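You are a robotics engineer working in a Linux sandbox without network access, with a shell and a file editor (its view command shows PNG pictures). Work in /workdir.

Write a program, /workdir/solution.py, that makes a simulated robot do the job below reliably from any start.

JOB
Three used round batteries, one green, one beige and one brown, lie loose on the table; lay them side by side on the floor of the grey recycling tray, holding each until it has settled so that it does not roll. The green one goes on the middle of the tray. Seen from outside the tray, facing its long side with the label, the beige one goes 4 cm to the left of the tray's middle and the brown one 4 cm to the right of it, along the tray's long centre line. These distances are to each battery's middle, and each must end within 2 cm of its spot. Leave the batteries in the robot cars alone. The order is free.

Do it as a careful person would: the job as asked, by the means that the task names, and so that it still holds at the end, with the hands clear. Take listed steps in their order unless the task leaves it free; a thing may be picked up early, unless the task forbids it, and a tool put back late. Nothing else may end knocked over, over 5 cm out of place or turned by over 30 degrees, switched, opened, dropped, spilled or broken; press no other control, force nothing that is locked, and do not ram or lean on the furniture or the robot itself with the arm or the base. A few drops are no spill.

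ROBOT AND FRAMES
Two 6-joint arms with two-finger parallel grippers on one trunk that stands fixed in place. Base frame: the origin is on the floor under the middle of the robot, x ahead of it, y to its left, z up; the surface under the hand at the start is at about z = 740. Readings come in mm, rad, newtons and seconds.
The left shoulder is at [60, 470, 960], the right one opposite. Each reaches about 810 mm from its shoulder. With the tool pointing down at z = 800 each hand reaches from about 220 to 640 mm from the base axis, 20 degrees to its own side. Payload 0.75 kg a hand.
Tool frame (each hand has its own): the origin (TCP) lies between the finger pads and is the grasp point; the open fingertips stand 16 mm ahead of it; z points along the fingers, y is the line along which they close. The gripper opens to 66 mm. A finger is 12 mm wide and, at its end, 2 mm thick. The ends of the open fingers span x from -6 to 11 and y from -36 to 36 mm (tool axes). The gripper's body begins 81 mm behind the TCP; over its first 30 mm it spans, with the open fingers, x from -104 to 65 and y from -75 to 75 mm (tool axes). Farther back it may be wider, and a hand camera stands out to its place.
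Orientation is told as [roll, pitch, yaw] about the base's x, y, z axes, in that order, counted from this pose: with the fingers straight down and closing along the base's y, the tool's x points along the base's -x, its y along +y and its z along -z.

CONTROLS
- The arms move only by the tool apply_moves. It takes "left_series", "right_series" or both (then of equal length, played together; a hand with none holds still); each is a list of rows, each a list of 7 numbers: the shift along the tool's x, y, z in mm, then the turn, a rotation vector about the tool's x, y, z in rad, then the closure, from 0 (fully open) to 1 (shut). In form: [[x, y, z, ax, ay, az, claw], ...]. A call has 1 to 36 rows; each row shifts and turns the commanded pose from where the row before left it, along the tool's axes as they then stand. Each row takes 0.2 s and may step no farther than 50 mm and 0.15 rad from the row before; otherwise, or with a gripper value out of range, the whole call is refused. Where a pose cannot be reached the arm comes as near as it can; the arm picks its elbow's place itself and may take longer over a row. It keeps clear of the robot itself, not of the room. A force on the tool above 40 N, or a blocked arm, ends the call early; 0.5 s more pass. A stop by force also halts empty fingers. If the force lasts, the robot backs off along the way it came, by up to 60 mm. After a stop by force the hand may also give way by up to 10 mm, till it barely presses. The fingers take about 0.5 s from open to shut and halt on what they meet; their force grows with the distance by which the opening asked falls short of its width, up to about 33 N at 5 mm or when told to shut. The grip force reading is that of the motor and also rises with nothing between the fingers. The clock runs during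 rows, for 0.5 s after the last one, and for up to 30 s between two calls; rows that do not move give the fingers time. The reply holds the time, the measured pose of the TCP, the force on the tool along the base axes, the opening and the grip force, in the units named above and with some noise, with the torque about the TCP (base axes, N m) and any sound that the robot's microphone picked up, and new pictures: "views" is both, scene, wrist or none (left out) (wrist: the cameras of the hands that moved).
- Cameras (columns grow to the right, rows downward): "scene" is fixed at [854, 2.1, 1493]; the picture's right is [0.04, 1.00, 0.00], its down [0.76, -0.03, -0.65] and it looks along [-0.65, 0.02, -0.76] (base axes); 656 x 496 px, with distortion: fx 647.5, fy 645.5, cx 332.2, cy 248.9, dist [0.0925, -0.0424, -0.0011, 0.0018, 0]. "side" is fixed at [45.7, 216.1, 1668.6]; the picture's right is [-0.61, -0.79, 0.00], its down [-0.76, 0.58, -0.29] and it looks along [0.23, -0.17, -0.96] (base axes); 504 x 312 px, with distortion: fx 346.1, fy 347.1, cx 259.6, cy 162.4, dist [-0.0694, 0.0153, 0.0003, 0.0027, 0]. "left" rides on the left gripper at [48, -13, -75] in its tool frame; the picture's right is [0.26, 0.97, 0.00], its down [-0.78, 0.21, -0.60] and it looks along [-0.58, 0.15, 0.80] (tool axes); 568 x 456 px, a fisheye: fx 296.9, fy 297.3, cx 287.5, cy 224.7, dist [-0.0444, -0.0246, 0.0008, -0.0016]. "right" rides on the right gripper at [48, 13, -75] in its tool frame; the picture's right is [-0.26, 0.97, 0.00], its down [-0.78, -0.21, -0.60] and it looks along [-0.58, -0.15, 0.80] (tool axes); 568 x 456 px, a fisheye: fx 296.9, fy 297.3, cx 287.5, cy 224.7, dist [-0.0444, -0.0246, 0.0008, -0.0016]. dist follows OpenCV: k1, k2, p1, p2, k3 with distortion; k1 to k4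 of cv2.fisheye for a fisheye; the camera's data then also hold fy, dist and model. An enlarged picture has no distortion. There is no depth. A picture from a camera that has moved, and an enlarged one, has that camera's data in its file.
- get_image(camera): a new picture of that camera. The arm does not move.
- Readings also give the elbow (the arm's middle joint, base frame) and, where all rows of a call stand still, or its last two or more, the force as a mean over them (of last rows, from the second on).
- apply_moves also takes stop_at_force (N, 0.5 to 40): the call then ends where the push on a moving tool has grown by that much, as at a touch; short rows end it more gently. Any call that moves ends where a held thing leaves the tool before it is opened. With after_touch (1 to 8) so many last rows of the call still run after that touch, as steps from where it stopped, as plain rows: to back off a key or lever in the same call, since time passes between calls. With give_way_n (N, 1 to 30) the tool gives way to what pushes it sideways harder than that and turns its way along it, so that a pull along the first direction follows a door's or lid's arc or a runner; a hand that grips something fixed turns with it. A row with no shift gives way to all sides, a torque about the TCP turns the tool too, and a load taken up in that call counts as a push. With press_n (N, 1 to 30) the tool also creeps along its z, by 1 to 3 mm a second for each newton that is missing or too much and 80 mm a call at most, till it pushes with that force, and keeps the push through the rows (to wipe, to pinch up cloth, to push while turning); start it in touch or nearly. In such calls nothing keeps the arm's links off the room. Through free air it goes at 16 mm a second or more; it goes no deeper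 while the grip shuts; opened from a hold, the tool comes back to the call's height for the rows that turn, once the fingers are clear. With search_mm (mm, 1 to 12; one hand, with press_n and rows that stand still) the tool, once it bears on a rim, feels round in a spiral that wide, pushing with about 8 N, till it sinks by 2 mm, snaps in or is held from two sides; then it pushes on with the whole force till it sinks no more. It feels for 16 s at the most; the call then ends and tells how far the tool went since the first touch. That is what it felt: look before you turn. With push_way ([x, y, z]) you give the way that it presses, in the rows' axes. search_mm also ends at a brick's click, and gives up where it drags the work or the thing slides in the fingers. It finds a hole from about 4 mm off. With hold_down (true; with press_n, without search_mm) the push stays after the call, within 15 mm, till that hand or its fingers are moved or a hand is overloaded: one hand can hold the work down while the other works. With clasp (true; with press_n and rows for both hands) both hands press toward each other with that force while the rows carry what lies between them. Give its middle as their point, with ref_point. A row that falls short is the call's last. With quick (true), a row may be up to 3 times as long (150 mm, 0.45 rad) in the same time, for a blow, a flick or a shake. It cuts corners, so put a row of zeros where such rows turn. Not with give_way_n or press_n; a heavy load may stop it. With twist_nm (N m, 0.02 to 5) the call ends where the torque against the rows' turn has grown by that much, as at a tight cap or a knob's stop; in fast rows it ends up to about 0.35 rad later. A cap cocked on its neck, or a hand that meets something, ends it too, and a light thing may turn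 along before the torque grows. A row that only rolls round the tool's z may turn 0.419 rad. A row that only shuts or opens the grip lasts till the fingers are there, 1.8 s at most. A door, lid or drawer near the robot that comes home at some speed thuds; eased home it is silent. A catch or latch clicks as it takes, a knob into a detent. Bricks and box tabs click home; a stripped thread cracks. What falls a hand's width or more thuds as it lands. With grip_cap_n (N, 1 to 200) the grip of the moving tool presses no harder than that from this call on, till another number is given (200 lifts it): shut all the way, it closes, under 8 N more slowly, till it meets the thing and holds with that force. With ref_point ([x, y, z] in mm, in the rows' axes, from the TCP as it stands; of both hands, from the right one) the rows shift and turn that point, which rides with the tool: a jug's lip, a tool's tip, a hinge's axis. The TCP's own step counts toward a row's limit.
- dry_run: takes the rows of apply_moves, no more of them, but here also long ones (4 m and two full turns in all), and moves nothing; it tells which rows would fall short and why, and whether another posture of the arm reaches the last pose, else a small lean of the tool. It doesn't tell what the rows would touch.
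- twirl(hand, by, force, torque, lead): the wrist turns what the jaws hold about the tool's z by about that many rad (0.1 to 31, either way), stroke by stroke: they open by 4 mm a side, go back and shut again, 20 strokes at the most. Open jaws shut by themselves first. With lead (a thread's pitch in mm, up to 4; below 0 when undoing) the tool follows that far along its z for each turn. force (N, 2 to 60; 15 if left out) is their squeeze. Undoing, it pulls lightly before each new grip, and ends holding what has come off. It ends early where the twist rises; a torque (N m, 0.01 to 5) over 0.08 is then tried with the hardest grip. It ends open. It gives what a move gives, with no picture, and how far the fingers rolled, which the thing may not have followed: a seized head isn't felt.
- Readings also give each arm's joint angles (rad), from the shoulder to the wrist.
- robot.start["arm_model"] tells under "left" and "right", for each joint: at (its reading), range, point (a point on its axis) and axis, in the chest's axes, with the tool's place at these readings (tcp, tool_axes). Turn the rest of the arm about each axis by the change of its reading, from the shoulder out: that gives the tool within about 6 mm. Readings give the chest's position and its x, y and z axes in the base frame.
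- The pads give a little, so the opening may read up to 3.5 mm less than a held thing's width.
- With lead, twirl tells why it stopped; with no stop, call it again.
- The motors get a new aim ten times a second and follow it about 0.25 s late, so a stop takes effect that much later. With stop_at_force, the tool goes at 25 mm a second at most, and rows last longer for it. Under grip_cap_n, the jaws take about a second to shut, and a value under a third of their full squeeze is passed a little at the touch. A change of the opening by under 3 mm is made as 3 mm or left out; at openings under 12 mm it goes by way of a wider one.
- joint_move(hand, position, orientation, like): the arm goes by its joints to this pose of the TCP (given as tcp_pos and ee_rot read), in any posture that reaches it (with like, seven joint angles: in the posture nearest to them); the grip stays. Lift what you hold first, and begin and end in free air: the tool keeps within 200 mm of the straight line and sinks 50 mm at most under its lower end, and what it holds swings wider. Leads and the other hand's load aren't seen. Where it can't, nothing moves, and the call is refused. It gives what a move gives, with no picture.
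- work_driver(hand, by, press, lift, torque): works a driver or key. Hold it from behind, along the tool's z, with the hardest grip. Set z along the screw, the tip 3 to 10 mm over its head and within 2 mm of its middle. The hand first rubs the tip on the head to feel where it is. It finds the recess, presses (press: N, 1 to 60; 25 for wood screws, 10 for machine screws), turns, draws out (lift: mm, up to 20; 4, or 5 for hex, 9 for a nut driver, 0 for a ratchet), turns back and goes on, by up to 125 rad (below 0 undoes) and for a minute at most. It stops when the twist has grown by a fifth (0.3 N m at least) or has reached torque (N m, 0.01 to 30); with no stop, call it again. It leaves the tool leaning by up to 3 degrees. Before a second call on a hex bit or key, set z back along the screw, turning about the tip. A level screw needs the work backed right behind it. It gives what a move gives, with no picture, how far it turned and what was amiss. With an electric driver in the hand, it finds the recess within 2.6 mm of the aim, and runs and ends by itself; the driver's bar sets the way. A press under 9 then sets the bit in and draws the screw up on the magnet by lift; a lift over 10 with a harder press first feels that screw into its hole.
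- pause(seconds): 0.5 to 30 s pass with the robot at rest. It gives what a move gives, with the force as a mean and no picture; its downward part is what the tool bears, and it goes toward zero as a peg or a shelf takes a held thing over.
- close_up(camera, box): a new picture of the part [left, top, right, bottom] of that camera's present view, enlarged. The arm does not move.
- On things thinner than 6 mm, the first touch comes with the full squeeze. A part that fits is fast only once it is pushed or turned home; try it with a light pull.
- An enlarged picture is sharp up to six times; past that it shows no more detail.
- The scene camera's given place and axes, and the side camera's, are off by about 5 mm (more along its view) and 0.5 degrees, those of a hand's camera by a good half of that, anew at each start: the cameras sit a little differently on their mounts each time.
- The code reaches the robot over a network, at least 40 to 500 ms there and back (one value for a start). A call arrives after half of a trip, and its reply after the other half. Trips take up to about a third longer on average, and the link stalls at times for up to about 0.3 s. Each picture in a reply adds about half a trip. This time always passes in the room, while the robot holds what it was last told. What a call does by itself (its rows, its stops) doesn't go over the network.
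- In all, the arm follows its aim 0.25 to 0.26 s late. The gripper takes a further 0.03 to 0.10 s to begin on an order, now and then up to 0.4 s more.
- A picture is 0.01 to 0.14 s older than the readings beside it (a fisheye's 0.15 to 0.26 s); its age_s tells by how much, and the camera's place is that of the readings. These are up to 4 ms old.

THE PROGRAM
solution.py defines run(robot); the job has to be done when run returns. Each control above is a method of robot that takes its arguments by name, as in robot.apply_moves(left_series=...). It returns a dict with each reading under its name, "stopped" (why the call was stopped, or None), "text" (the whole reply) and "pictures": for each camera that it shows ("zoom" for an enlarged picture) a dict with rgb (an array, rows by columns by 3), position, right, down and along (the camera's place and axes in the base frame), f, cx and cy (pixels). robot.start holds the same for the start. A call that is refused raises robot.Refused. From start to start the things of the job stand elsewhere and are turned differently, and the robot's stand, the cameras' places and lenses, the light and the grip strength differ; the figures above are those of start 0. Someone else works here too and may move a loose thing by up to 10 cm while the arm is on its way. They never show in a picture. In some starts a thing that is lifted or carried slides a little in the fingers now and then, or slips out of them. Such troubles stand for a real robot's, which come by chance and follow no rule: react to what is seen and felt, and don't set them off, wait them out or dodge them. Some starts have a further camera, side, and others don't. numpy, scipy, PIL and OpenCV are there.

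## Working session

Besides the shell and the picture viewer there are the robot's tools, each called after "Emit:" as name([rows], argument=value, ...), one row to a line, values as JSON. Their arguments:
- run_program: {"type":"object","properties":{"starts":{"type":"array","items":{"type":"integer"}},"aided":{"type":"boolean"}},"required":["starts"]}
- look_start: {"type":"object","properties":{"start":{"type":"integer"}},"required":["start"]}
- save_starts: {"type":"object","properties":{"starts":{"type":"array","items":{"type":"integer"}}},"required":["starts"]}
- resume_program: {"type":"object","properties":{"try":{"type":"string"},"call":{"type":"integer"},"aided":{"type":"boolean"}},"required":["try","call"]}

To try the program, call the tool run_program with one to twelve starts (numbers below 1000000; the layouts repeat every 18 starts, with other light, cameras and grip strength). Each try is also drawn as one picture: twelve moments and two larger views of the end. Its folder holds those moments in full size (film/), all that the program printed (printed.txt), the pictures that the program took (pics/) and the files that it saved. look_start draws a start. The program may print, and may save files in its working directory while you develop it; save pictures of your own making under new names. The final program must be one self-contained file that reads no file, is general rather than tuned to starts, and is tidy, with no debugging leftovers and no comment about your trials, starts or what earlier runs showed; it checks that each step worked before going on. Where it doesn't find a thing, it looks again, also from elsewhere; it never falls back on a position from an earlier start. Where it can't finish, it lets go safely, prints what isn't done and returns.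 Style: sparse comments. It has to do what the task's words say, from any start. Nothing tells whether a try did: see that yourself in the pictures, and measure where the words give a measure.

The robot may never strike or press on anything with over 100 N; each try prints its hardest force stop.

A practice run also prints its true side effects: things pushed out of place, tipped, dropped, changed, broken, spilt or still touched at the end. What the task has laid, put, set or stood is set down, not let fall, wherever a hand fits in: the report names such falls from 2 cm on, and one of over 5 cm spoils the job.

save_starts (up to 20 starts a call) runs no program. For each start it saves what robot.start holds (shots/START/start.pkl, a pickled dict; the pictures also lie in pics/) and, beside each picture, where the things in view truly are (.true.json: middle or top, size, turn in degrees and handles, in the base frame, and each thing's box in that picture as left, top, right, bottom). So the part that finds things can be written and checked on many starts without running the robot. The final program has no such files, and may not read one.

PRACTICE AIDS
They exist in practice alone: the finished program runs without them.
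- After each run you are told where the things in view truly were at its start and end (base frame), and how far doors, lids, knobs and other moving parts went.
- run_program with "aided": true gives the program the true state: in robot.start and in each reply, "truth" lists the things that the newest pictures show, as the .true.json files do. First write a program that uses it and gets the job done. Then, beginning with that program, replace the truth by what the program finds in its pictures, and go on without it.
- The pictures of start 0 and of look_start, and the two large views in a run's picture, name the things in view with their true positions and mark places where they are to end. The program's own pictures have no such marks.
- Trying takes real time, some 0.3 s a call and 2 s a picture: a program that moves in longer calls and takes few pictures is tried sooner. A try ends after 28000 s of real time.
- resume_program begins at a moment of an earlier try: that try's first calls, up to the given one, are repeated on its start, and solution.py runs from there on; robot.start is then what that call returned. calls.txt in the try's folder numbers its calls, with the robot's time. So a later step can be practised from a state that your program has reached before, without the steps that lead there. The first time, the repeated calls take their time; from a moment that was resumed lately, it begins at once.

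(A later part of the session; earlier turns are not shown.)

```bash
cd /workdir; cat src/vision.py; cat src/debug.py; python sm.py runs/028_start222 | head -60
```

```text
# ---------------------------------------------------------------- pictures

# Hue (degrees), hue tolerance, and least and greatest saturation of each sleeve against the table.
SLEEVES = {"green": (-145, 30, 0.2, 2.0), "brown": (-36, 19, 0.1, 0.62), "beige": (-86, 26, 0.065, 0.34)}
# Cross-sections of a finger: tool z, least and greatest x, thickness.
FINGER = [(17, -6, 6, 3), (-35, -14, 17, 18), (-35, -14, 20, 26), (-68, -14, 26, 34)]


def agree(one, other, distance=45.0, angle=0.4):
    return norm((one.place - other.place)[:2]) < distance and abs(wrap(one.heading - other.heading, np.pi)) < angle


def beside(thing, distance):
    return [thing._replace(place=thing.place + distance * unit(thing.heading + way * np.pi / 2)) for way in range(4)]


def grid(x_range, y_range, z, pitch):
    x, y = np.meshgrid(np.arange(*x_range, pitch), np.arange(*y_range, pitch), indexing="ij")
    return np.dstack([x, y, np.full_like(x, z)]).astype(float)


def blur(image, sigma):
    return cv2.GaussianBlur(image.astype(np.float32), (0, 0), sigma)


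def disc(radius):
    return cv2.getStructuringElement(cv2.MORPH_ELLIPSE, (2 * radius + 1,) * 2)


class View:
    """A picture with its camera; `arm` is given for a hand's camera."""

    def __init__(self, picture, arm=None):
        self.lens, self.arm = picture, arm
        self.origin = np.array(picture["position"], float)
        self.axes = np.array([picture[key] for key in ("right", "down", "along")], float)
        self.pivot = self.origin
        self.rgb = blur(picture["rgb"], 0.7)
        self.clear = np.ones(self.rgb.shape[:2], np.float32)
        if arm is not None:
            self.hide_fingers(arm)
            self.origin, self.pivot = self.origin - arm.sag * UP, arm.place - arm.sag * UP
        colours, clear = self.sample(grid(*WORK_AREA, TABLE, 6))
        colours = colours[clear] if clear.sum() > 50 else self.rgb.reshape(-1, 3)
        bright = colours[:, 1] >= 0.75 * np.percentile(colours[:, 1], 90)
        self.white = np.maximum(np.median(colours[bright], axis=0), 20)
        unclipped = bright & (colours.max(axis=1) < 250)
        if unclipped.sum() > 30:
            self.white = self.white[1] * np.median((colours[unclipped] + 1) / (colours[unclipped, 1:2] + 1), axis=0)

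    def hide_fingers(self, arm):
        hidden = np.zeros(self.clear.shape, np.uint8)
        for side, part in itertools.product((1, -1), (FINGER[:2], FINGER[2:])):
            corners = [[x, side * (arm.gap / 2 + y), z - GRASP_AHEAD]
                       for z, back, front, thick in part for x in (back, front) for y in (0, thick)]
            pixels = self.project(arm.place + np.array(corners) @ arm.axes.T)[0]
            cv2.fillConvexPoly(hidden, cv2.convexHull(pixels.astype(np.int32)), 1)
        dark = self.rgb.max(axis=2) < 0.45 * np.percentile(self.rgb.max(axis=2), 90)
        hidden = cv2.erode(hidden, disc(14)) | (cv2.dilate(hidden, disc(14)) & dark)
        self.clear = 1 - cv2.dilate(hidden, disc(2)).astype(np.float32)

    def corrected(self, error):
        """This view with its camera leant about the base's x and y and raised."""
        view, spin = copy.copy(self), turn([*error[:2], 0])
        view.origin = self.pivot + spin @ (self.origin - self.pivot) + error[2] * UP
        view.axes = self.axes @ spin.T
        return view

    def project(self, points):
        x, y, z = np.moveaxis((points - self.origin) @ self.axes.T, -1, 0)
        k = np.r_[self.lens["dist"], 0] if self.lens.get("dist") is not None else np.zeros(5)
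        radius = np.hypot(x, y) + 1e-9
        angle = np.arctan2(radius, z)
        if self.lens.get("model") == "fisheye":
            scale = angle * np.polyval([k[3], k[2], k[1], k[0], 1], angle ** 2) / radius
            x, y, ahead = x * scale, y * scale, angle < 1.03
        else:
            x, y, ahead = x / np.maximum(z, 1), y / np.maximum(z, 1), angle < 0.85
            r2 = x * x + y * y
            scale = np.polyval([k[4], k[1], k[0], 1], r2)
            x, y = (x * scale + 2 * k[2] * x * y + k[3] * (r2 + 2 * x * x),
                    y * scale + 2 * k[3] * x * y + k[2] * (r2 + 2 * y * y))
        pixels = [self.lens["f"] * x + self.lens["cx"], self.lens.get("fy", self.lens["f"]) * y + self.lens["cy"]]
        return np.clip(np.stack(pixels, -1), -5000, 5000).astype(np.float32), ahead

    def sample(self, points):
        """Colours at a 2-D array of points, and which of them the camera can see."""
        pixels, ahead = self.project(points)
        clear = cv2.remap(self.clear, pixels, None, cv2.INTER_LINEAR) > 0.99
        return cv2.remap(self.rgb, pixels, None, cv2.INTER_LINEAR, borderMode=cv2.BORDER_REPLICATE), clear & ahead

    def tones(self, points, sigma=1.0):
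        """Brightness and colour (red and blue against green) relative to the table's."""
        colours, clear = self.sample(points)
        logs = blur(np.log(colours / self.white + 0.03), sigma)
        return np.exp(logs[..., 1]) - 0.03, logs[..., 0] - logs[..., 1], logs[..., 2] - logs[..., 1], clear

    def grain(self, place):
        """Millimetres to a pixel at this place."""
        return norm(place - self.origin) / self.lens["f"]

    def cells(self):
        """The matches for a loose battery of each colour."""
        points = grid(*WORK_AREA, CELL_HEIGHT, 1)
        light, red, blue, clear = self.tones(points, 1.2)
        saturation, hue = np.hypot(red, blue), np.degrees(np.arctan2(blue, red))
        plain = (saturation < 0.1) & (light > 0.3)
        found = {name: [] for name in SLEEVES}
        for name, (own_hue, spread, least, most) in SLEEVES.items():
            lit = light > 0.45 if name == "beige" else light > 0.09
            mask = (abs(wrap(hue - own_hue, 360)) < spread) & (saturation > least) & lit & clear
            mask = cv2.morphologyEx(mask.astype(np.uint8), cv2.MORPH_CLOSE, disc(3))
            count, labels, boxes, _ = cv2.connectedComponentsWithStats(cv2.morphologyEx(mask, cv2.MORPH_OPEN, disc(1)))
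            for label in range(1, count):
                left, top, wide, high, area = boxes[label]
                if not 200 < area < 2200 or min(top, left, len(mask) - top - high, len(mask.T) - left - wide) < 15:
                    continue
                box = np.s_[top - 15:top + high + 15, left - 15:left + wide + 15]
                blob = (labels[box] == label).astype(np.uint8)
                if np.median(saturation[box][blob > 0]) > most:
                    continue
                # Print leaves notches in a sleeve's colour.
                cv2.fillConvexPoly(blob, cv2.convexHull(cv2.findNonZero(blob)), 1)
                ring = (cv2.dilate(blob, disc(12)) > cv2.dilate(blob, disc(5))) & clear[box]
                edge = cv2.dilate(blob, disc(3)) > blob
                cell = self.measure_cell(points[box][blob > 0])
                alone = np.clip((plain[box][ring].sum() / max(ring.sum(), 1) - 0.2) / 0.6, 0, 1)
                score = cell.score * alone * clear[box][edge].mean() ** 2 * min(area / blob.sum() / 0.7, 1) ** 2
                if self.arm is not None:
                    score *= np.clip((320 - norm((cell.place - self.pivot)[:2])) / 120, 0, 1)
                if score > 0.3:
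                    found[name].append(cell._replace(score=score))
        return found

    def measure_cell(self, points):
        place = points.mean(axis=0)
        spread, ways = np.linalg.eigh(np.cov(points[:, :2].T))
        width, length = np.sqrt(12 * spread)
        heading = np.arctan2(ways[1, 1], ways[0, 1])
        sight = self.origin - place
        along, across = sight[:2] @ turn(UP * heading)[:2, :2] / sight[2]
        # From aslant the far end's arc bulges out and the sleeve looks wider.
        bulge = 0.8 * CELL_RADIUS * along
        place = place + bulge / 2 * unit(heading)
        misfit = np.log([length / (CELL_LENGTH + abs(bulge)), width / (2 * CELL_RADIUS * np.hypot(1, across))])
        slack = 1 + 0.2 * self.grain(place) + 0.003 * norm(sight[:2]) * (self.arm is not None)
        doubt = np.diag([0.13, 0.23]) ** 2 * slack ** 2 + (12 / sight[2]) ** 2
        filled = min(len(points) / (0.92 * width * length), 1)
        return Thing(place, heading, np.exp(-0.5 * misfit @ np.linalg.solve(doubt, misfit)) * filled ** 3)

    def tray(self, guess=None, anywhere=True):
        """The grey tray; its heading is the one nearest the guess, up to half a turn."""
        starts = [] if guess is None else [Thing(*start[:2]) for start in [guess] + beside(guess, 40)]
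        if anywhere:
            starts += [Thing(place, way) for place in self.grey_patches() for way in np.arange(4) * np.pi / 4]
        rough = sorted((self.fit_tray(start, stages=(7,)) for start in starts), key=lambda fit: -fit.score)
        fits = [self.fit_tray(Thing(*fit[:2])) for fit in rough[:3]]
        tray = max(fits, key=lambda fit: fit.score, default=None)
        if tray is None or tray.score < (0.5 if guess and agree(tray, guess, 25, 0.15) else 0.58):
            return None
        if self.arm is not None:
            # Shadows can hold a fit beside the true edges.
            fits += [self.fit_tray(start, stages=(3, 1.5)) for start in beside(tray, 7)]
            tray = min((fit for fit in fits if fit.score > tray.score - 0.1), key=lambda fit: fit.misfit)
        near = 0 if guess is None else guess.heading
        return tray._replace(heading=near + wrap(tray.heading - near, np.pi))

    def grey_patches(self):
        """Places that are grey and have table on two opposite sides."""
        points = grid(*WORK_AREA, TABLE + TRAY_HEIGHT / 2, 4)
        light, red, blue, clear = self.tones(points, 0.5)
        neutral = clear & (np.hypot(red + 0.02, blue - 0.02) < 0.07)
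        grey, table = blur(neutral & (light > 0.33) & (light < 0.76), 8), blur(neutral & (light > 0.76), 6)
        shifts = [24 * unit(angle)[:2] for angle in np.arange(6) * np.pi / 6]
        flanked = np.mean([shift(table, way, order=0) * shift(table, -way, order=0) for way in shifts], axis=0)
        match = grey ** 2 * (flanked + 0.05 * blur(table, 22))
        for _ in range(3):
            at = np.unravel_index(match.argmax(), match.shape)
            if match[at] > 0.002:
                yield np.r_[points[at][:2], TABLE]
            match[norm(points - points[at], axis=2) < 70] = 0

    def draw_tray(self, rays, fit, soft, beyond=False):
        """The brightness that a tray would give these rays, and how far they pass outside it."""
        view = self.corrected(fit[3:6])
        frame = turn(UP * fit[2])
        origin, sights = (view.origin - [*fit[:2], TABLE]) @ frame, rays @ view.axes @ frame
        slopes = sights[..., :2] / np.minimum(sights[..., 2:], -1e-3)

        def outside(height):
            past = abs(origin[:2] + slopes * (height - origin[2])) - [TRAY_LENGTH / 2 - 9, TRAY_WIDTH / 2 - 9]
            x, y = past[..., 0], past[..., 1]
            return np.hypot(np.maximum(x, 0), np.maximum(y, 0)) + np.minimum(np.maximum(x, y), 0) - 8

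        def paint(below, distance, shade):
            return below + (shade - below) * (0.5 - 0.5 * np.tanh(distance / soft))

        rim, base, floor = outside(TRAY_HEIGHT), outside(0), outside(2) + 2
        body = np.minimum(np.minimum(rim, base), outside(TRAY_HEIGHT / 2))
        ground = np.where(beyond, 0.4, 1 - 0.52 * np.exp(-np.maximum(base, 0) / 12))
        light = paint(paint(ground, body, 0.39), rim, 0.55)
        inner = paint(0.32, floor, 0.63 - 0.22 * np.exp(np.minimum(floor, 0) / 10))
        return paint(light, rim + 2, inner), body

    def fit_tray(self, guess, stages=(7, 3, 1.5)):
        """Fit the tray's place and heading together with the camera's error and the light's level and slope."""
        lean, lift, slope = (0.001, 2, 0.03) if self.arm is None else (0.05, 4, 0.1)
        doubt = np.array([lean, lean, lift, 0.3, slope, slope])
        prior = np.r_[1e-3, 1e-3, 1, doubt ** -2]
        fit = np.r_[guess.place[:2], guess.heading, guess.error, np.zeros(3)]
        nudges = np.diag([0.3, 0.3, 0.003, 0.001, 0.001, 0.3, 0.01, 0.01, 0.01])
        for pitch in stages:
            view = self.corrected(fit[3:6])
            window = grid((-110, 111), (-90, 91), TRAY_HEIGHT / 2, pitch) @ turn(UP * fit[2]).T
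            points = window + [*fit[:2], TABLE]
            light, red, blue, clear = view.tones(points, 0.6)
            usable = clear & (np.hypot(red + 0.015, blue - 0.015) < 0.085) & (light > 0.17)
            rays = (points - view.origin) @ view.axes.T
            soft = np.hypot(0.8 * pitch, self.grain(guess.place))
            # The tray may overhang the table's near edge.
            table = points[usable & (light > 0.62) & (self.draw_tray(rays, fit, soft)[1] > 0), 0]
            beyond = points[..., 0] < (np.percentile(table, 0.5) if table.size else 0)

            def misses(fit, sharpen=0.7 if pitch < 2 else 0.0):
                drawn = self.draw_tray(rays, fit, soft, beyond)[0] * np.exp(fit[6] + window[..., :2] @ fit[7:] / 100)
                miss = usable * (np.minimum(drawn, 255 / self.white[1]) - light) / 0.08
                # Edges count for more than soft shadows.
                return miss[usable] - sharpen * blur(miss, 4)[usable] / blur(usable, 4)[usable]

            for _ in range(8):
                miss = misses(fit)
                slopes = np.array([(misses(fit + nudge) - miss) / nudge.sum() for nudge in nudges])
                weighted = slopes / (1 + miss ** 2 / pitch) ** 2 * (pitch / 12) ** 2
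                pull = weighted @ miss + prior * np.r_[0, 0, 0, fit[3:]]
                step = np.linalg.solve(weighted @ slopes.T + np.diag(prior), pull)
                fit = fit - step * min(1.3, 2 * pitch / (norm(step[:2]) + 1e-9))
        body = self.draw_tray(rays, fit, soft)[1]
        match = np.zeros(light.shape)
        match[usable] = np.exp(-0.5 * (misses(fit, 0) / 1.3) ** 2)
        tray, border = clear & (body < 0), clear & (body > 0) & (body < 20)
        shown = min(tray.sum() / (body < 0).sum() / 0.45, 1) if tray.any() else 0
        inside = match[tray].sum() / max((tray & usable).sum(), 0.75 * tray.sum(), 1)
        around = match[border & ~beyond].sum() / max((border & ~beyond).sum(), 0.75 * border.sum(), 1)
        score = shown * inside * min(around / 0.6, 1) * np.exp(-np.maximum(abs(fit[3:] / doubt) - 3, 0).sum())
        misfit = np.log1p(misses(fit) ** 2 / pitch).sum() / max(usable.sum(), 1)
        return Thing(np.r_[fit[:2], TABLE], fit[2], score, fit[3:6], misfit)

    def wall(self, tray, side):
        """How much brighter a long wall's middle is than its ends, and how many pixels high it shows."""
        view, along, out = self.corrected(tray.error), unit(tray.heading), unit(tray.heading + side * np.pi / 2)
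        middle = tray.place + out * TRAY_WIDTH / 2 + UP * TRAY_HEIGHT / 2
        sight = (view.origin - middle) / norm(view.origin - middle)
        height = TRAY_HEIGHT * sight @ out
        across = np.cross(sight, along) / norm(np.cross(sight, along))
        rows, columns = np.mgrid[-5:5.1:0.5, -50:51]
        light, red, blue, clear = view.tones(middle + rows[..., None] * across + columns[..., None] * along, 1.5)
        parts = np.s_[:, :19], np.s_[:, 30:71], np.s_[:, -19:]
        usable = clear & (np.hypot(red, blue) < 0.12) & (light > 0.15)
        shown = np.min([usable[part].mean(axis=1) for part in parts], axis=0) > 0.4
        if height < 2 or shown.mean() < 0.6:
            return 0.0, 0.0
        left, centre, right = (np.average(light[part][shown], 1, usable[part][shown]) for part in parts)
        return (centre / np.maximum(left, right)).max() - 1, height / self.grain(middle)

    def label_vote(self, tray):
        """Up to 1 where the label is to the right of the tray's heading, down to -1 where it is to the left."""
        vote = 0.0
        for side in (1, -1):
            contrast, pixels = self.wall(tray, side)
            vote -= side * np.clip((contrast - 0.14) / 0.1, -1, 1) * np.clip((pixels - 3) / 6, 0, 1)
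        return vote

    def bare(self, points, pitch):
        """Where a grid of points shows bare table."""
        light, red, blue, clear = self.tones(points, 1.5 / pitch)
        around = cv2.morphologyEx(light * clear, cv2.MORPH_CLOSE, disc(int(40 / pitch)))
        return clear & (light > np.maximum(0.8 * around, 0.68)) & (np.hypot(red, blue) < 0.07)


import pickle as _pk, types as _ty
np.set_printoptions(precision=1, suppress=True, linewidth=200)
_LOG = []; _S = {'t': 0, 'truth': None}
_F = open('debug.txt', 'w'); _print = print
def _p(*a): _print(f"[{_S['t']:.0f}]", *a, file=_F, flush=True)
def print(*a): _print(*a); _p('PRINT', *a)
def _th(t): return None if t is None else f"{t.place[:2]} {np.degrees(t.heading):.0f}d s{t.score:.2f}"
def _wrap(cls, name, before=None, after=None):
    f = getattr(cls, name)
    def g(self, *a, **k):
        if before: before(self, *a, **k)
        r = f(self, *a, **k)
        if after: after(self, r, *a, **k)
        return r
    setattr(cls, name, g)
def _read(self, reply):
    _S['t'] = reply.get('t', 0)
    [_p('  TEXT', l) for l in reply['text'].split('\n') if any(w in l for w in ('short', 'sound', 'heard', 'thud', 'left the', 'stopped'))]
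    _S.setdefault('tr', []).append('%.1f/%.0f' % (reply[self.side + '_tcp_pos'][2] % 100, reply.get(self.side + '_mean force', reply[self.side + '_force'])[2]))
_wrap(Arm, 'read', _read)
def _look(self, camera):
    r = self.robot.get_image(camera=camera); a = self.arms.get(camera); _S['truth'] = r.get('truth')
    _LOG.append((f"{_S['t']:.0f}", camera, r['pictures'][camera], r.get('truth'), {s: (a.place, a.axes, a.gap, a.sag) for s, a in self.arms.items()}))
    return View(r['pictures'][camera], a)
Job.look = _look
_wrap(Job, 'survey', None, lambda s, r: _p('survey', {n: _th(t) for n, t in s.known.items()}, s.laid))
_wrap(Job, 'search', lambda s: _p('SEARCH'))
_wrap(Job, 'forget', lambda s, n: n in s.known and _p('FORGET', n, _th(s.known[n])))
_wrap(View, 'label_vote', None, lambda s, r, t: _p('vote', s.arm and s.arm.side, f'{r:.2f}', np.round([s.wall(t, 1), s.wall(t, -1)], 2).tolist(), _th(t)))
def _ang(R): return np.degrees(split_axes(R)[0][:2]), round(np.degrees(split_axes(R)[1]))
_wrap(Job, 'choose', None, lambda s, r: _p('PLAN', r and (r.name, r.arm.side, round(float(r.cost), 1), round(np.degrees(PITCHES[r.pitch])), *_ang(r.pick), *_ang(r.put), _th(r.relay), round(r.grip.skew, 2), r.grip.shift[:2], r.grip.opening, round(float(r.grip.cost), 1))))
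_wrap(Job, 'pick', lambda s, p: _p('  GRIP', round(p.grip.skew, 2), p.grip.shift[:2], p.grip.opening, round(float(p.grip.cost), 1), 'room %.1f' % s.finger_room(p.name, p.grip)))
_wrap(Arm, 'can_follow', None, lambda s, r, p: r or _p('CANNOT', s.side, [q[0] for q in p]))
_wrap(Job, 'sight_tray', None, lambda s, r, v: _p(f'  #{len(_LOG)-1} tray', _th(r), r and np.r_[np.degrees(r.error[:2]), r.error[2]]))
def _gl(s, r, arm):
    _p(f'  #{len(_LOG)-1} at', arm.place, 'err', arm.place - arm.aim[0], f'gap {arm.gap:.0f} sag {arm.sag:.1f}', {n: _th(t) + f' off{offset(t, arm.place)}' for n, t in r.items() if norm(t.place - arm.place) < 140}, s.laid or '')
_wrap(Job, 'glance', None, _gl)
_wrap(Arm, 'feel_down', lambda s: _S.update(tr=_S['tr'][-1:]), lambda s, r: _p('  touch', s.place, f'gap {s.gap:.1f}', len(_S['tr']), ' '.join(_S['tr'][-5:])))
_wrap(Arm, 'ease_off', lambda s: _S.update(tr=[]), lambda s, r: _p('  eased', s.place, len(_S['tr']), ' '.join(_S['tr'][-3:])))
_wrap(Arm, 'grip', None, lambda s, r, o, *a, **k: o == 0 and _p('  shut', s.place, f'gap {s.gap:.1f}'))
_run = run
def run(robot):
    if 'arm_model' not in robot.start or 'scene' not in robot.start['pictures']:
        base = _pk.load(open('/workdir/shots/10/start.pkl', 'rb')); r = robot.pause(seconds=0.5)
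        robot.start.update({k: v for k, v in r.items() if k != 'pictures'}); robot.start['arm_model'] = base['arm_model']; robot.start.setdefault('chest position', base['chest position'])
        robot.start['pictures'] = {c: robot.get_image(camera=c)['pictures'][c] for c in base['pictures']}
    try: _run(robot)
    finally:
        for e in _LOG: e[2]['rgb'] = cv2.imencode('.png', e[2]['rgb'])[1]
        _pk.dump(_LOG, open('log.pkl', 'wb'))
[26] PLAN (beige, left, 0.1, 0, [ 0., -0.], -88, [ 0., -0.], -113, None, 0.0, [0., 0.], 34, 0.0)
[50] GRIP 0.0 [0. 0.] 34 0.0 room 153.9
[72] #15 at [298.1 386.4 749.2] gap 34 sag 0.1 {beige: [297.9 378.8] 90d s0.91 off[ 7.6 -0.3]} 
[74] shut [298.6 386.7 749.4] gap 13.1
[122] PLAN (brown, left, 3.0, -15, [-15. , -2.8], -91, [-14.2, 4.9], -109, None, 0.0, [0., 0.], 34, 0.0)
[136] GRIP 0.0 [0. 0.] 34 0.0 room 29.2
[153] #28 at [444. 8.3 746.5] gap 34 sag -4.5 {brown: [445.7 1.2] 95d s0.82 off[7.2 1.1]} {beige}
[155] shut [444.1 8.6 746.5] gap 13.1
[157] PRINT Setback: the left arm was stopped: stopped in row 7 (left hand): the held thing left the tool; the commanded pose is now the measured one
[164] PLAN (green, right, 4.7, 0, [ 0., -0.], 92, [ 0., -0.], 90, [318. -12.] 90d s1.00, 0.0, [0., 0.], 34, 0.0)
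[176] GRIP 0.0 [0. 0.] 34 0.0 room 96.1
[195] #35 at [354.6 -99.2 746.8] gap 34 sag -2.3 {green: [354.2 -99. ] 97d s0.73 off[-0.2 -0.3]} {beige}
[198] shut [355.1 -98.8 747. ] gap 13.1
[236] PLAN (green, left, 0.1, -3, [-3., 0.], -90, [-2.8, 1. ], -109, None, 0.0, [0., 0.], 34, 0.0)
[247] GRIP 0.0 [0. 0.] 34 0.0 room 64.0
[268] #44 at [322.9 -10.6 747.5] gap 34 sag -1.6 {green: [322.1 -14.9] 87d s0.72 off[ 4.4 -0.6]} {beige}
[270] shut [323.1 -11. 747.4] gap 13.1
[275] PRINT Setback: the left arm was stopped: stopped in row 7 (left hand): the held thing left the tool; the commanded pose is now the measured one
[280] PLAN (green, left, 0.1, 0, [ 0., -0.], -113, [ 0., -0.], -109, None, 0.0, [0., 0.], 34, 0.0)
[295] GRIP 0.0 [0. 0.] 34 0.0 room 53.3
[311] #53 at [308.9 14.3 747.3] gap 34 sag -1.9 {green: [308.2 7.7] 71d s0.74 off[6.4 1.4]} 
[313] shut [309.9 14.4 747.8] gap 13.1
[356] PLAN (brown, right, 7.8, -30, [29. , -8.3], 80, [ 28.3, -10.1], 70, None, 0.0, [0., 0.], 34, 0.0)
[375] GRIP 0.0 [0. 0.] 34 0.0 room 86.5
[388] #67 at [504.6 -2.7 768.2] gap 34 sag 15.8 {} {green, beige}
[390] shut [504.7 -3.1 768.1] gap 0.0
[392] PRINT Setback: the fingers did not close on the brown battery
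[398] FORGET brown [501.8 -7.4] 86d s0.46
[398] PLAN (brown, left, 3.5, -18, [-17.9, -3.3], -89, [-17., 6.], -110, None, 0.0, [0., 0.], 34, 0.0)
[410] GRIP 0.0 [0. 0.] 34 0.0 room 31.4
[433] #74 at [444.4 -2.1 746.8] gap 34 sag -4.6 {brown: [445.6 -6. ] 95d s0.91 off[4. 0.9]} {green, beige}
[435] shut [444.5 -2.2 747.7] gap 13.1
[482] PRINT The green battery lies on its spot.
[482] PRINT The brown battery lies on its spot.
[482] PRINT The beige battery lies on its spot.
```

```bash
cd /workdir; sed -n 322,346p runs/028_start225/debug.txt | cut -c1-260; ls runs/028_start225 runs/028_start225/pics | head -80
```

```text
runs/028_start225:
calls.txt
debug.txt
film
film.png
log.pkl
pics
printed.txt
solution.py

runs/028_start225/pics:
000_left.json
000_left.png
000_right.json
000_right.png
000_scene.json
000_scene.png
000_side.json
000_side.png
007_scene.json
007_scene.png
008_side.json
008_side.png
012_left.json
012_left.png
019_left.json
019_left.png
022_left.json
022_left.png
024_left.json
024_left.png
027_left.json
027_left.png
047_left.json
047_left.png
053_left.json
053_left.png
055_left.json
055_left.png
081_left.json
081_left.png
083_left.json
083_left.png
086_scene.json
086_scene.png
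087_side.json
087_side.png
091_right.json
091_right.png
093_right.json
093_right.png
095_right.json
095_right.png
098_right.json
098_right.png
115_right.json
115_right.png
143_right.json
143_right.png
145_right.json
145_right.png
148_scene.json
148_scene.png
149_side.json
149_side.png
152_left.json
152_left.png
154_left.json
154_left.png
157_left.json
157_left.png
159_left.json
159_left.png
173_left.json
173_left.png
178_left.json
178_left.png
197_left.json
197_left.png
199_left.json
```

```bash
cd /workdir; awk -F'[][]' '$2>=156 && $2<=410' runs/028_start222/debug.txt | cut -c1-260 | grep -v eased; echo; awk -F'[][]' '$2>=305 && $2<=352' runs/028_start225/debug.txt | cut -c1-260; cat lg.py
```

```text
[157]   TEXT stopped in row 7 (left hand): the held thing left the tool; the commanded pose is now the measured one
[157] PRINT Setback: the left arm was stopped: stopped in row 7 (left hand): the held thing left the tool; the commanded pose is now the measured one
[164] survey {'tray': '[344.9 126.6] 161d s0.86', 'green': '[ 361.8 -119.9] 92d s0.74', 'beige': '[384.  122.6] 72d s0.92', 'brown': '[501.9  -6.8] 79d s0.77'} {'beige'}
[164] PLAN ('green', 'right', 4.7, 0, array([ 0., -0.]), 92, array([ 0., -0.]), 90, '[318. -12.] 90d s1.00', 0.0, array([0., 0.]), 34, 0.0)
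[172]   #31 at [ 363.  -120.2  822.2] err [ 1.2 -0.3 -1.8] gap 66 sag 0.0 {'green': '[ 354.3 -102.3] 97d s0.90 off[-18.8  -6.4]'} {'beige'}
[172]   #32 at [ 363.  -120.2  822.2] err [ 1.2 -0.3 -1.8] gap 66 sag 0.0 {'green': '[ 354.4 -102.2] 97d s0.89 off[-18.9  -6.4]'} {'beige'}
[176]   #33 at [ 354.1 -101.7  777.3] err [-0.3  0.5 -1.7] gap 34 sag 0.0 {'green': '[354.7 -99.9] 97d s0.90 off[-1.7  0.9]'} {'beige'}
[176]   #34 at [ 354.1 -101.7  777.3] err [-0.3  0.5 -1.7] gap 34 sag 0.0 {'green': '[354.9 -99.9] 97d s0.90 off[-1.7  1. ]'} {'beige'}
[176]   GRIP 0.0 [0. 0.] 34 0.0 room 96.1
[190]   touch [354.9 -99.6 746. ] gap 33.8 10 62.2/5 60.1/5 58.4/5 55.7/5 55.0/8
[195]   #35 at [354.6 -99.2 746.8] err [0. 0. 0.] gap 34 sag -2.3 {'green': '[354.2 -99. ] 97d s0.73 off[-0.2 -0.3]'} {'beige'}
[198]   shut [355.1 -98.8 747. ] gap 13.1
[216]   touch [317.3 -13.5 746.2] gap 13.1 10 58.8/4 57.4/4 55.7/6 55.5/8 55.2/9
[230]   #36 at [318.  -12.5 834.4] err [-0.  -0.6 -2.3] gap 66 sag -2.3 {'green': '[322.  -13.4] 90d s0.98 off[0.9 4.1]'} {'beige'}
[230]   #37 at [318.  -12.5 834.4] err [-0.  -0.6 -2.3] gap 66 sag -2.3 {'green': '[322.5 -13.3] 90d s0.93 off[0.9 4.5]'} {'beige'}
[236] survey {'tray': '[344.9 126.6] 161d s0.86', 'beige': '[384.  122.6] 72d s0.92', 'brown': '[501.9  -6.8] 79d s0.77', 'green': '[322.5 -13.3] 90d s0.93'} {'beige'}
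[236] PLAN ('green', 'left', 0.1, -3, array([-3.,  0.]), -90, array([-2.8,  1. ]), -109, None, 0.0, array([0., 0.]), 34, 0.0)
[243]   #40 at [321.5 -10.7 822.4] err [-1.   0.3 -1.5] gap 66 sag 0.0 {'green': '[323.8  -6.2] 88d s0.90 off[-4.5  2.1]'} {'beige'}
[243]   #41 at [321.5 -10.7 822.4] err [-1.   0.3 -1.5] gap 66 sag 0.0 {'green': '[324.   -6.9] 88d s0.88 off[-3.8  2.4]'} {'beige'}
[247]   #42 at [325.4  -9.2 777.6] err [ 1.4 -2.3 -1.4] gap 34 sag 0.0 {'green': '[323.4 -11. ] 87d s0.88 off[ 1.9 -1.9]'} {'beige'}
[247]   #43 at [325.4  -9.2 777.6] err [ 1.4 -2.3 -1.4] gap 34 sag 0.0 {'green': '[323.3 -10.9] 87d s0.87 off[ 1.7 -2. ]'} {'beige'}
[247]   GRIP 0.0 [0. 0.] 34 0.0 room 64.0
[262]   touch [322.6 -10.5 746.8] gap 33.4 10 59.9/5 59.4/4 57.1/5 55.8/6 55.8/9
[268]   #44 at [322.9 -10.6 747.5] err [0. 0. 0.] gap 34 sag -1.6 {'green': '[322.1 -14.9] 87d s0.72 off[ 4.4 -0.6]'} {'beige'}
[270]   shut [323.1 -11.  747.4] gap 13.1
[275]   TEXT stopped in row 7 (left hand): the held thing left the tool; the commanded pose is now the measured one
[275] PRINT Setback: the left arm was stopped: stopped in row 7 (left hand): the held thing left the tool; the commanded pose is now the measured one
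[280] survey {'tray': '[344.9 126.6] 161d s0.86', 'beige': '[384.  122.6] 72d s0.92', 'brown': '[501.9  -6.8] 79d s0.77', 'green': '[307.9   3.5] 67d s0.84'} set()
[280] PLAN ('green', 'left', 0.1, 0, array([ 0., -0.]), -113, array([ 0., -0.]), -109, None, 0.0, array([0., 0.]), 34, 0.0)
[288]   #47 at [308.2   3.4 822.6] err [ 0.3 -0.1 -1.4] gap 66 sag 0.0 {'green': '[311.5  16.1] 71d s0.90 off[-13.1  -0.9]'} 
[288]   #48 at [308.2   3.4 822.6] err [ 0.3 -0.1 -1.4] gap 66 sag 0.0 {'green': '[311.4  15.8] 71d s0.90 off[-12.8  -1. ]'} 
[292]   #49 at [311.2  17.2 776.8] err [-0.2  1.4 -2.2] gap 34 sag 0.0 {'green': '[309.8  11.7] 71d s0.92 off[5.7 0.5]'} 
[292]   #50 at [311.2  17.2 776.8] err [-0.2  1.4 -2.2] gap 34 sag 0.0 {'green': '[309.9  11.6] 70d s0.91 off[5.7 0.7]'} 
[295]   #51 at [309.6  11.  777.5] err [-0.3 -0.6 -1.5] gap 34 sag 0.0 {'green': '[309.5  11.6] 71d s0.91 off[-0.5 -0.3]'} 
[295]   #52 at [309.6  11.  777.5] err [-0.3 -0.6 -1.5] gap 34 sag 0.0 {'green': '[309.5  11.6] 71d s0.90 off[-0.5 -0.2]'} 
[295]   GRIP 0.0 [0. 0.] 34 0.0 room 53.3
[308]   touch [309.   14.7 746.7] gap 33.1 9 61.0/5 59.0/5 56.8/5 55.7/6 55.7/9
[311]   #53 at [308.9  14.3 747.3] err [0. 0. 0.] gap 34 sag -1.9 {'green': '[308.2   7.7] 71d s0.74 off[6.4 1.4]'} 
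[313]   shut [309.9  14.4 747.8] gap 13.1
[318]   #54 tray [344.7 128.4] 160d s0.81 [-2.4  0.9 -2.7]
[331]   touch [346.5 136.  751.8] gap 13.1 8 66.3/5 63.7/5 62.3/5 61.0/6 60.8/10
[347]   #55 tray [347.9 128.5] 160d s0.83 [-3.3 -0.1 -2.5]
[347]   #55 at [347.5 134.  836.9] err [ 0.6 -0.9 -0.2] gap 66 sag -1.9 {'green': '[346.9 133.8] 71d s0.85 off[ 0.4 -0.5]', 'beige': '[387.8 123.3] 70d s0.98 off[-3.5 41.5]'} {'green', 'beige'}
[347]   #56 tray [347.8 128.3] 160d s0.83 [-3.3 -0.1 -2.7]
[347]   #56 at [347.5 134.  836.9] err [ 0.6 -0.9 -0.2] gap 66 sag -1.9 {'green': '[346.9 133.8] 71d s0.85 off[ 0.4 -0.5]', 'beige': '[387.7 123.3] 70d s0.97 off[-3.6 41.4]'} {'green', 'beige'}
[356] survey {'tray': '[347.8 128.3] 160d s0.83', 'beige': '[387.7 123.3] 70d s0.97', 'brown': '[501.9  -6.8] 79d s0.77', 'green': '[346.9 133.8] 71d s0.85'} {'green', 'beige'}
[356] PLAN ('brown', 'right', 7.8, -30, array([29. , -8.3]), 80, array([ 28.3, -10.1]), 70, None, 0.0, array([0., 0.]), 34, 0.0)
[365]   #59 at [492.  -29.6 810.1] err [-3.7 -1.2 -7.8] gap 66 sag 0.0 {'brown': '[501.3  -7.1] 87d s0.50 off[-23.1   8. ]'} {'green', 'beige'}
[365]   #60 at [492.  -29.6 810.1] err [-3.7 -1.2 -7.8] gap 66 sag 0.0 {'brown': '[501.2  -7.2] 87d s0.55 off[-22.8   8. ]'} {'green', 'beige'}
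[369]   #61 at [496.2  -8.7 771.2] err [-5.  -1.5 -7.8] gap 34 sag 0.0 {'brown': '[500.6  -7.1] 87d s0.61 off[-1.9  4.3]'} {'green', 'beige'}
[369]   #62 at [496.2  -8.7 771.2] err [-5.  -1.5 -7.8] gap 34 sag 0.0 {'brown': '[500.6  -6.9] 87d s0.63 off[-2.   4.3]'} {'green', 'beige'}
[372]   #63 at [499.   -7.1 776.2] err [-1.6 -0.2 -2.8] gap 34 sag 0.0 {'brown': '[501.4  -6.9] 87d s0.44 off[-0.3  2.4]'} {'green', 'beige'}
[372]   #64 at [499.   -7.1 776.2] err [-1.6 -0.2 -2.8] gap 34 sag 0.0 {'brown': '[501.5  -7.3] 87d s0.46 off[0.  2.5]'} {'green', 'beige'}
[375]   #65 at [500.1  -6.5 778.6] err [-1.4  0.8 -0.4] gap 34 sag 0.0 {'brown': '[501.3  -7.1] 87d s0.47 off[0.6 1.2]'} {'green', 'beige'}
[375]   #66 at [500.1  -6.5 778.6] err [-1.4  0.8 -0.4] gap 34 sag 0.0 {'brown': '[501.8  -7.4] 86d s0.46 off[0.8 1.7]'} {'green', 'beige'}
[375]   GRIP 0.0 [0. 0.] 34 0.0 room 86.5
[383]   touch [504.7  -3.2 767.7] gap 33.6 5 75.5/12 75.5/13 75.5/12 75.4/13 75.4/15
[388]   #67 at [504.6  -2.7 768.2] err [0. 0. 0.] gap 34 sag 15.8 {} {'green', 'beige'}
[390]   shut [504.7  -3.1 768.1] gap 0.0
[392] PRINT Setback: the fingers did not close on the brown battery
[398] FORGET brown [501.8  -7.4] 86d s0.46
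[398] survey {'tray': '[347.8 128.3] 160d s0.83', 'beige': '[387.7 123.3] 70d s0.97', 'green': '[346.9 133.8] 71d s0.85', 'brown': '[450.2  -6.9] 91d s0.89'} {'green', 'beige'}
[398] PLAN ('brown', 'left', 3.5, -18, array([-17.9,  -3.3]), -89, array([-17.,   6.]), -110, None, 0.0, array([0., 0.]), 34, 0.0)
[406]   #70 at [447.8   6.6 819.6] err [ 0.2 -0.4 -2.1] gap 66 sag 0.0 {'brown': '[443.7   3.3] 95d s0.82 off[ 2.9 -4.3]'} {'green', 'beige'}
[406]   #71 at [447.8   6.6 819.6] err [ 0.2 -0.4 -2.1] gap 66 sag 0.0 {'brown': '[443.8   3.2] 95d s0.81 off[ 3.  -4.3]'} {'green', 'beige'}
[410]   #72 at [443.    3.  776.9] err [-0.8 -0.2 -2.1] gap 34 sag 0.0 {'brown': '[445.   -0.3] 95d s0.80 off[3.5 1.7]'} {'green', 'beige'}
[410]   #73 at [443.    3.  776.9] err [-0.8 -0.2 -2.1] gap 34 sag 0.0 {'brown': '[444.9  -0.2] 94d s0.79 off[3.4 1.7]'} {'green', 'beige'}
[410]   GRIP 0.0 [0. 0.] 34 0.0 room 31.4

[312] survey {'tray': '[352.9 137.2] 107d s0.84', 'green': '[ 432.4 -108.2] 90d s0.90', 'beige': '[365.3  99.1] -163d s0.93', 'brown': '[338.5 178.8] -161d s0.96'} {'brown', 'beige'}
[312] PLAN ('green', 'right', 4.9, 0, array([ 0., -0.]), 90, array([ 0., -0.]), 90, '[318. -24.] 90d s1.00', 0.0, array([0., 0.]), 34, 0.0)
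[321]   #33 at [ 433.9 -108.9  823.7] err [ 1.5 -0.7 -0.3] gap 66 sag 0.0 {'green': '[ 446.3 -112. ] 90d s0.86 off[ 3.2 12.4]'} {'brown', 'beige'}
[321]   #34 at [ 433.9 -108.9  823.7] err [ 1.5 -0.7 -0.3] gap 66 sag 0.0 {'green': '[ 446. -112.] 90d s0.92 off[ 3.1 12.1]'} {'brown', 'beige'}
[326]   #35 at [ 446.8 -112.5  777.9] err [ 0.8 -0.5 -1.1] gap 34 sag 0.0 {'green': '[ 445.9 -110.8] 91d s0.78 off[-1.7 -0.8]'} {'brown', 'beige'}
[326]   #36 at [ 446.8 -112.5  777.9] err [ 0.8 -0.5 -1.1] gap 34 sag 0.0 {'green': '[ 445.9 -110.7] 90d s0.77 off[-1.8 -0.9]'} {'brown', 'beige'}
[326]   GRIP 0.0 [0. 0.] 34 0.0 room 171.0
[334]   touch [ 447.  -111.7  765.2] gap 33.9 3 74.5/8 74.3/11 74.2/12
[338]   eased [ 446.9 -111.7  765.8] 3 74.3/2 74.5/-1 74.8/-2
[338]   #37 at [ 446.9 -111.7  765.8] err [0. 0. 0.] gap 34 sag 16.7 {'green': '[ 443.9 -118.9] 91d s0.31 off[ 7.2 -3.1]'} {'brown', 'beige'}
[341]   shut [ 447.3 -111.3  766.2] gap 0.0
[343] PRINT Setback: the fingers did not close on the green battery
[350] survey {'tray': '[352.9 137.2] 107d s0.84', 'green': '[ 443.9 -118.9] 91d s0.31', 'beige': '[365.3  99.1] -163d s0.93', 'brown': '[338.5 178.8] -161d s0.96'} {'brown', 'beige'}
[350] PLAN ('green', 'right', 11.0, 0, array([ 0., -0.]), 1, array([ 0., -0.]), 90, '[318. -24.] 90d s1.00', 1.57, array([0., 0.]), 63, 6.0)
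import pickle,sys,types,glob
from dv import *
def load(run):
    L=pickle.load(open(glob.glob(f'runs/{run}/log.pkl')[0],'rb'))
    for e in L:
        if e[2]['rgb'].ndim<3: e[2]['rgb']=cv2.imdecode(e[2]['rgb'],1)
    return L
def mkview(e):
    tag,cam,pic,truth,arms=e
    arm=None
    if cam in arms:
        p,a,g,*sg=arms[cam];arm=types.SimpleNamespace(place=p,axes=a,gap=g,side=cam,sag=sum(sg))
    return View(pic,arm)
if __name__=='__main__':
    ims=[];lab=[]
    for a in sys.argv[1:]:
        run,idx=a.split(':');L=load(run)
        for i in map(int,idx.split(',')):
            v=mkview(L[i]);t=v.tray();f=best(v);print(run,i,L[i][1],v.white,t and (t.place[:2],round(np.degrees(t.heading)),round(t.score,2),np.degrees(t.error[:2]),round(t.error[2])),{n:round(c.score,2) for n,c in f.items()})
            ims.append(draw(v,t,False,f));lab.append(f'{run} {i}')
    mosaic(ims,'/tmp/a.png',min(4,len(ims)),labels=lab)
```

```bash
cd /workdir; export OMP_NUM_THREADS=1 OPENBLAS_NUM_THREADS=1; python lg.py 028_start222:29,30,59,63,67,68,69,70
```

```text
028_start222 29 scene [180.1 177.9 167.9] (array([349.9, 110.3]), -24, np.float64(0.63), array([0., 0.]), 0) {'green': np.float64(0.74), 'brown': np.float64(0.36)}
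028_start222 30 side [185.3 174.6 144.9] (array([345.8, 122.3]), -24, np.float64(0.85), array([0., 0.]), 1) {'green': np.float64(0.81), 'brown': np.float64(0.77), 'beige': np.float64(0.61)}
028_start222 59 right [186.6 179.8 165.8] None {'brown': np.float64(0.5)}
028_start222 63 right [192.4 185.4 171.1] None {'brown': np.float64(0.44)}
028_start222 67 right [195.2 188.1 173.5] None {}
028_start222 68 scene [180.7 178.5 168.5] None {'brown': np.float64(0.63)}
028_start222 69 side [185.4 174.7 145. ] (array([346.2, 122.1]), -24, np.float64(0.82), array([0., 0.]), 1) {'green': np.float64(0.65), 'brown': np.float64(0.89), 'beige': np.float64(0.63)}
028_start222 70 left [225.3 193.1 168.7] None {'brown': np.float64(0.82)}
```

View /tmp/a.png

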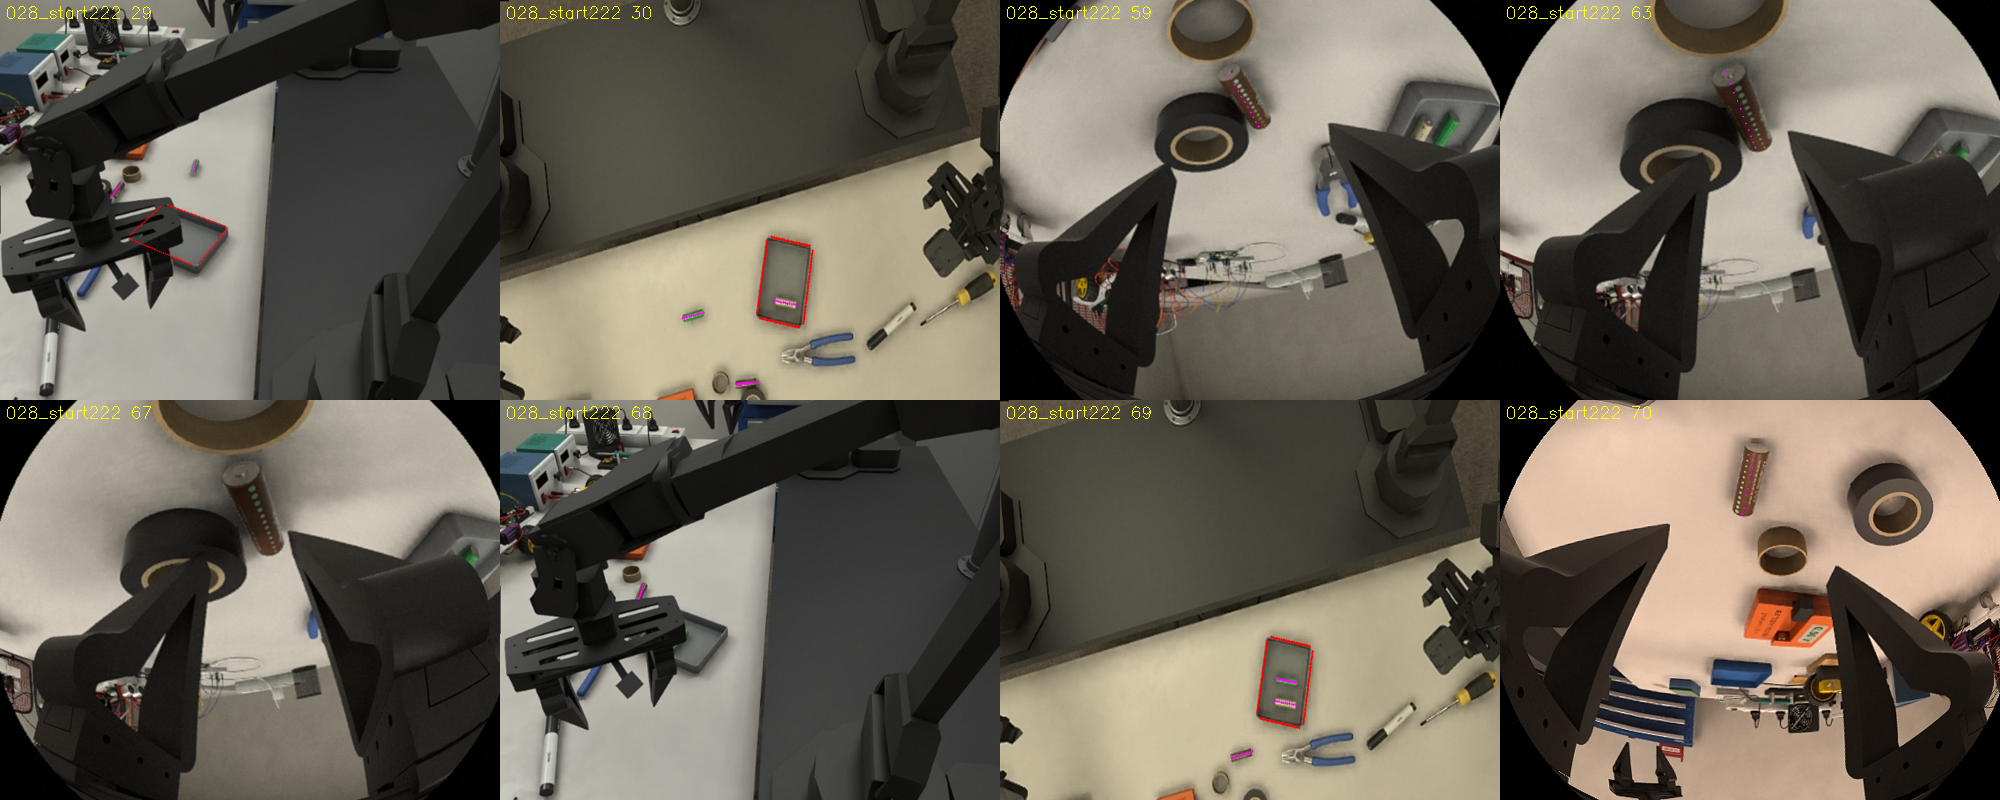

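```bash
cd /workdir; export OMP_NUM_THREADS=1 OPENBLAS_NUM_THREADS=1; python lg.py 028_start225:31,32,34,36,37,39,41,44
```

```text
028_start225 31 scene [177.7 172.9 162.9] (array([339.2, 129.4]), -75, np.float64(0.83), array([0., 0.]), 0) {'green': np.float64(0.9), 'brown': np.float64(0.86), 'beige': np.float64(0.87)}
028_start225 32 side [189.9 181.9 171.3] (array([347.5, 131.8]), -75, np.float64(0.86), array([0., 0.]), 1) {'green': np.float64(0.77), 'brown': np.float64(0.84), 'beige': np.float64(0.75)}
028_start225 34 right [187.2 186.3 176.8] None {'green': np.float64(0.92)}
028_start225 36 right [185.7 184.8 175.4] None {'green': np.float64(0.77)}
028_start225 37 right [189.5 188.6 179.1] None {'green': np.float64(0.31)}
028_start225 39 side [190.  182.  171.4] (array([347.6, 131.8]), -76, np.float64(0.86), array([0., 0.]), 1) {'green': np.float64(0.78), 'brown': np.float64(0.83), 'beige': np.float64(0.75)}
028_start225 41 right [186.1 185.3 176.1] None {'green': np.float64(0.93)}
028_start225 44 right [188.6 187.5 178.2] None {'green': np.float64(0.72)}
```

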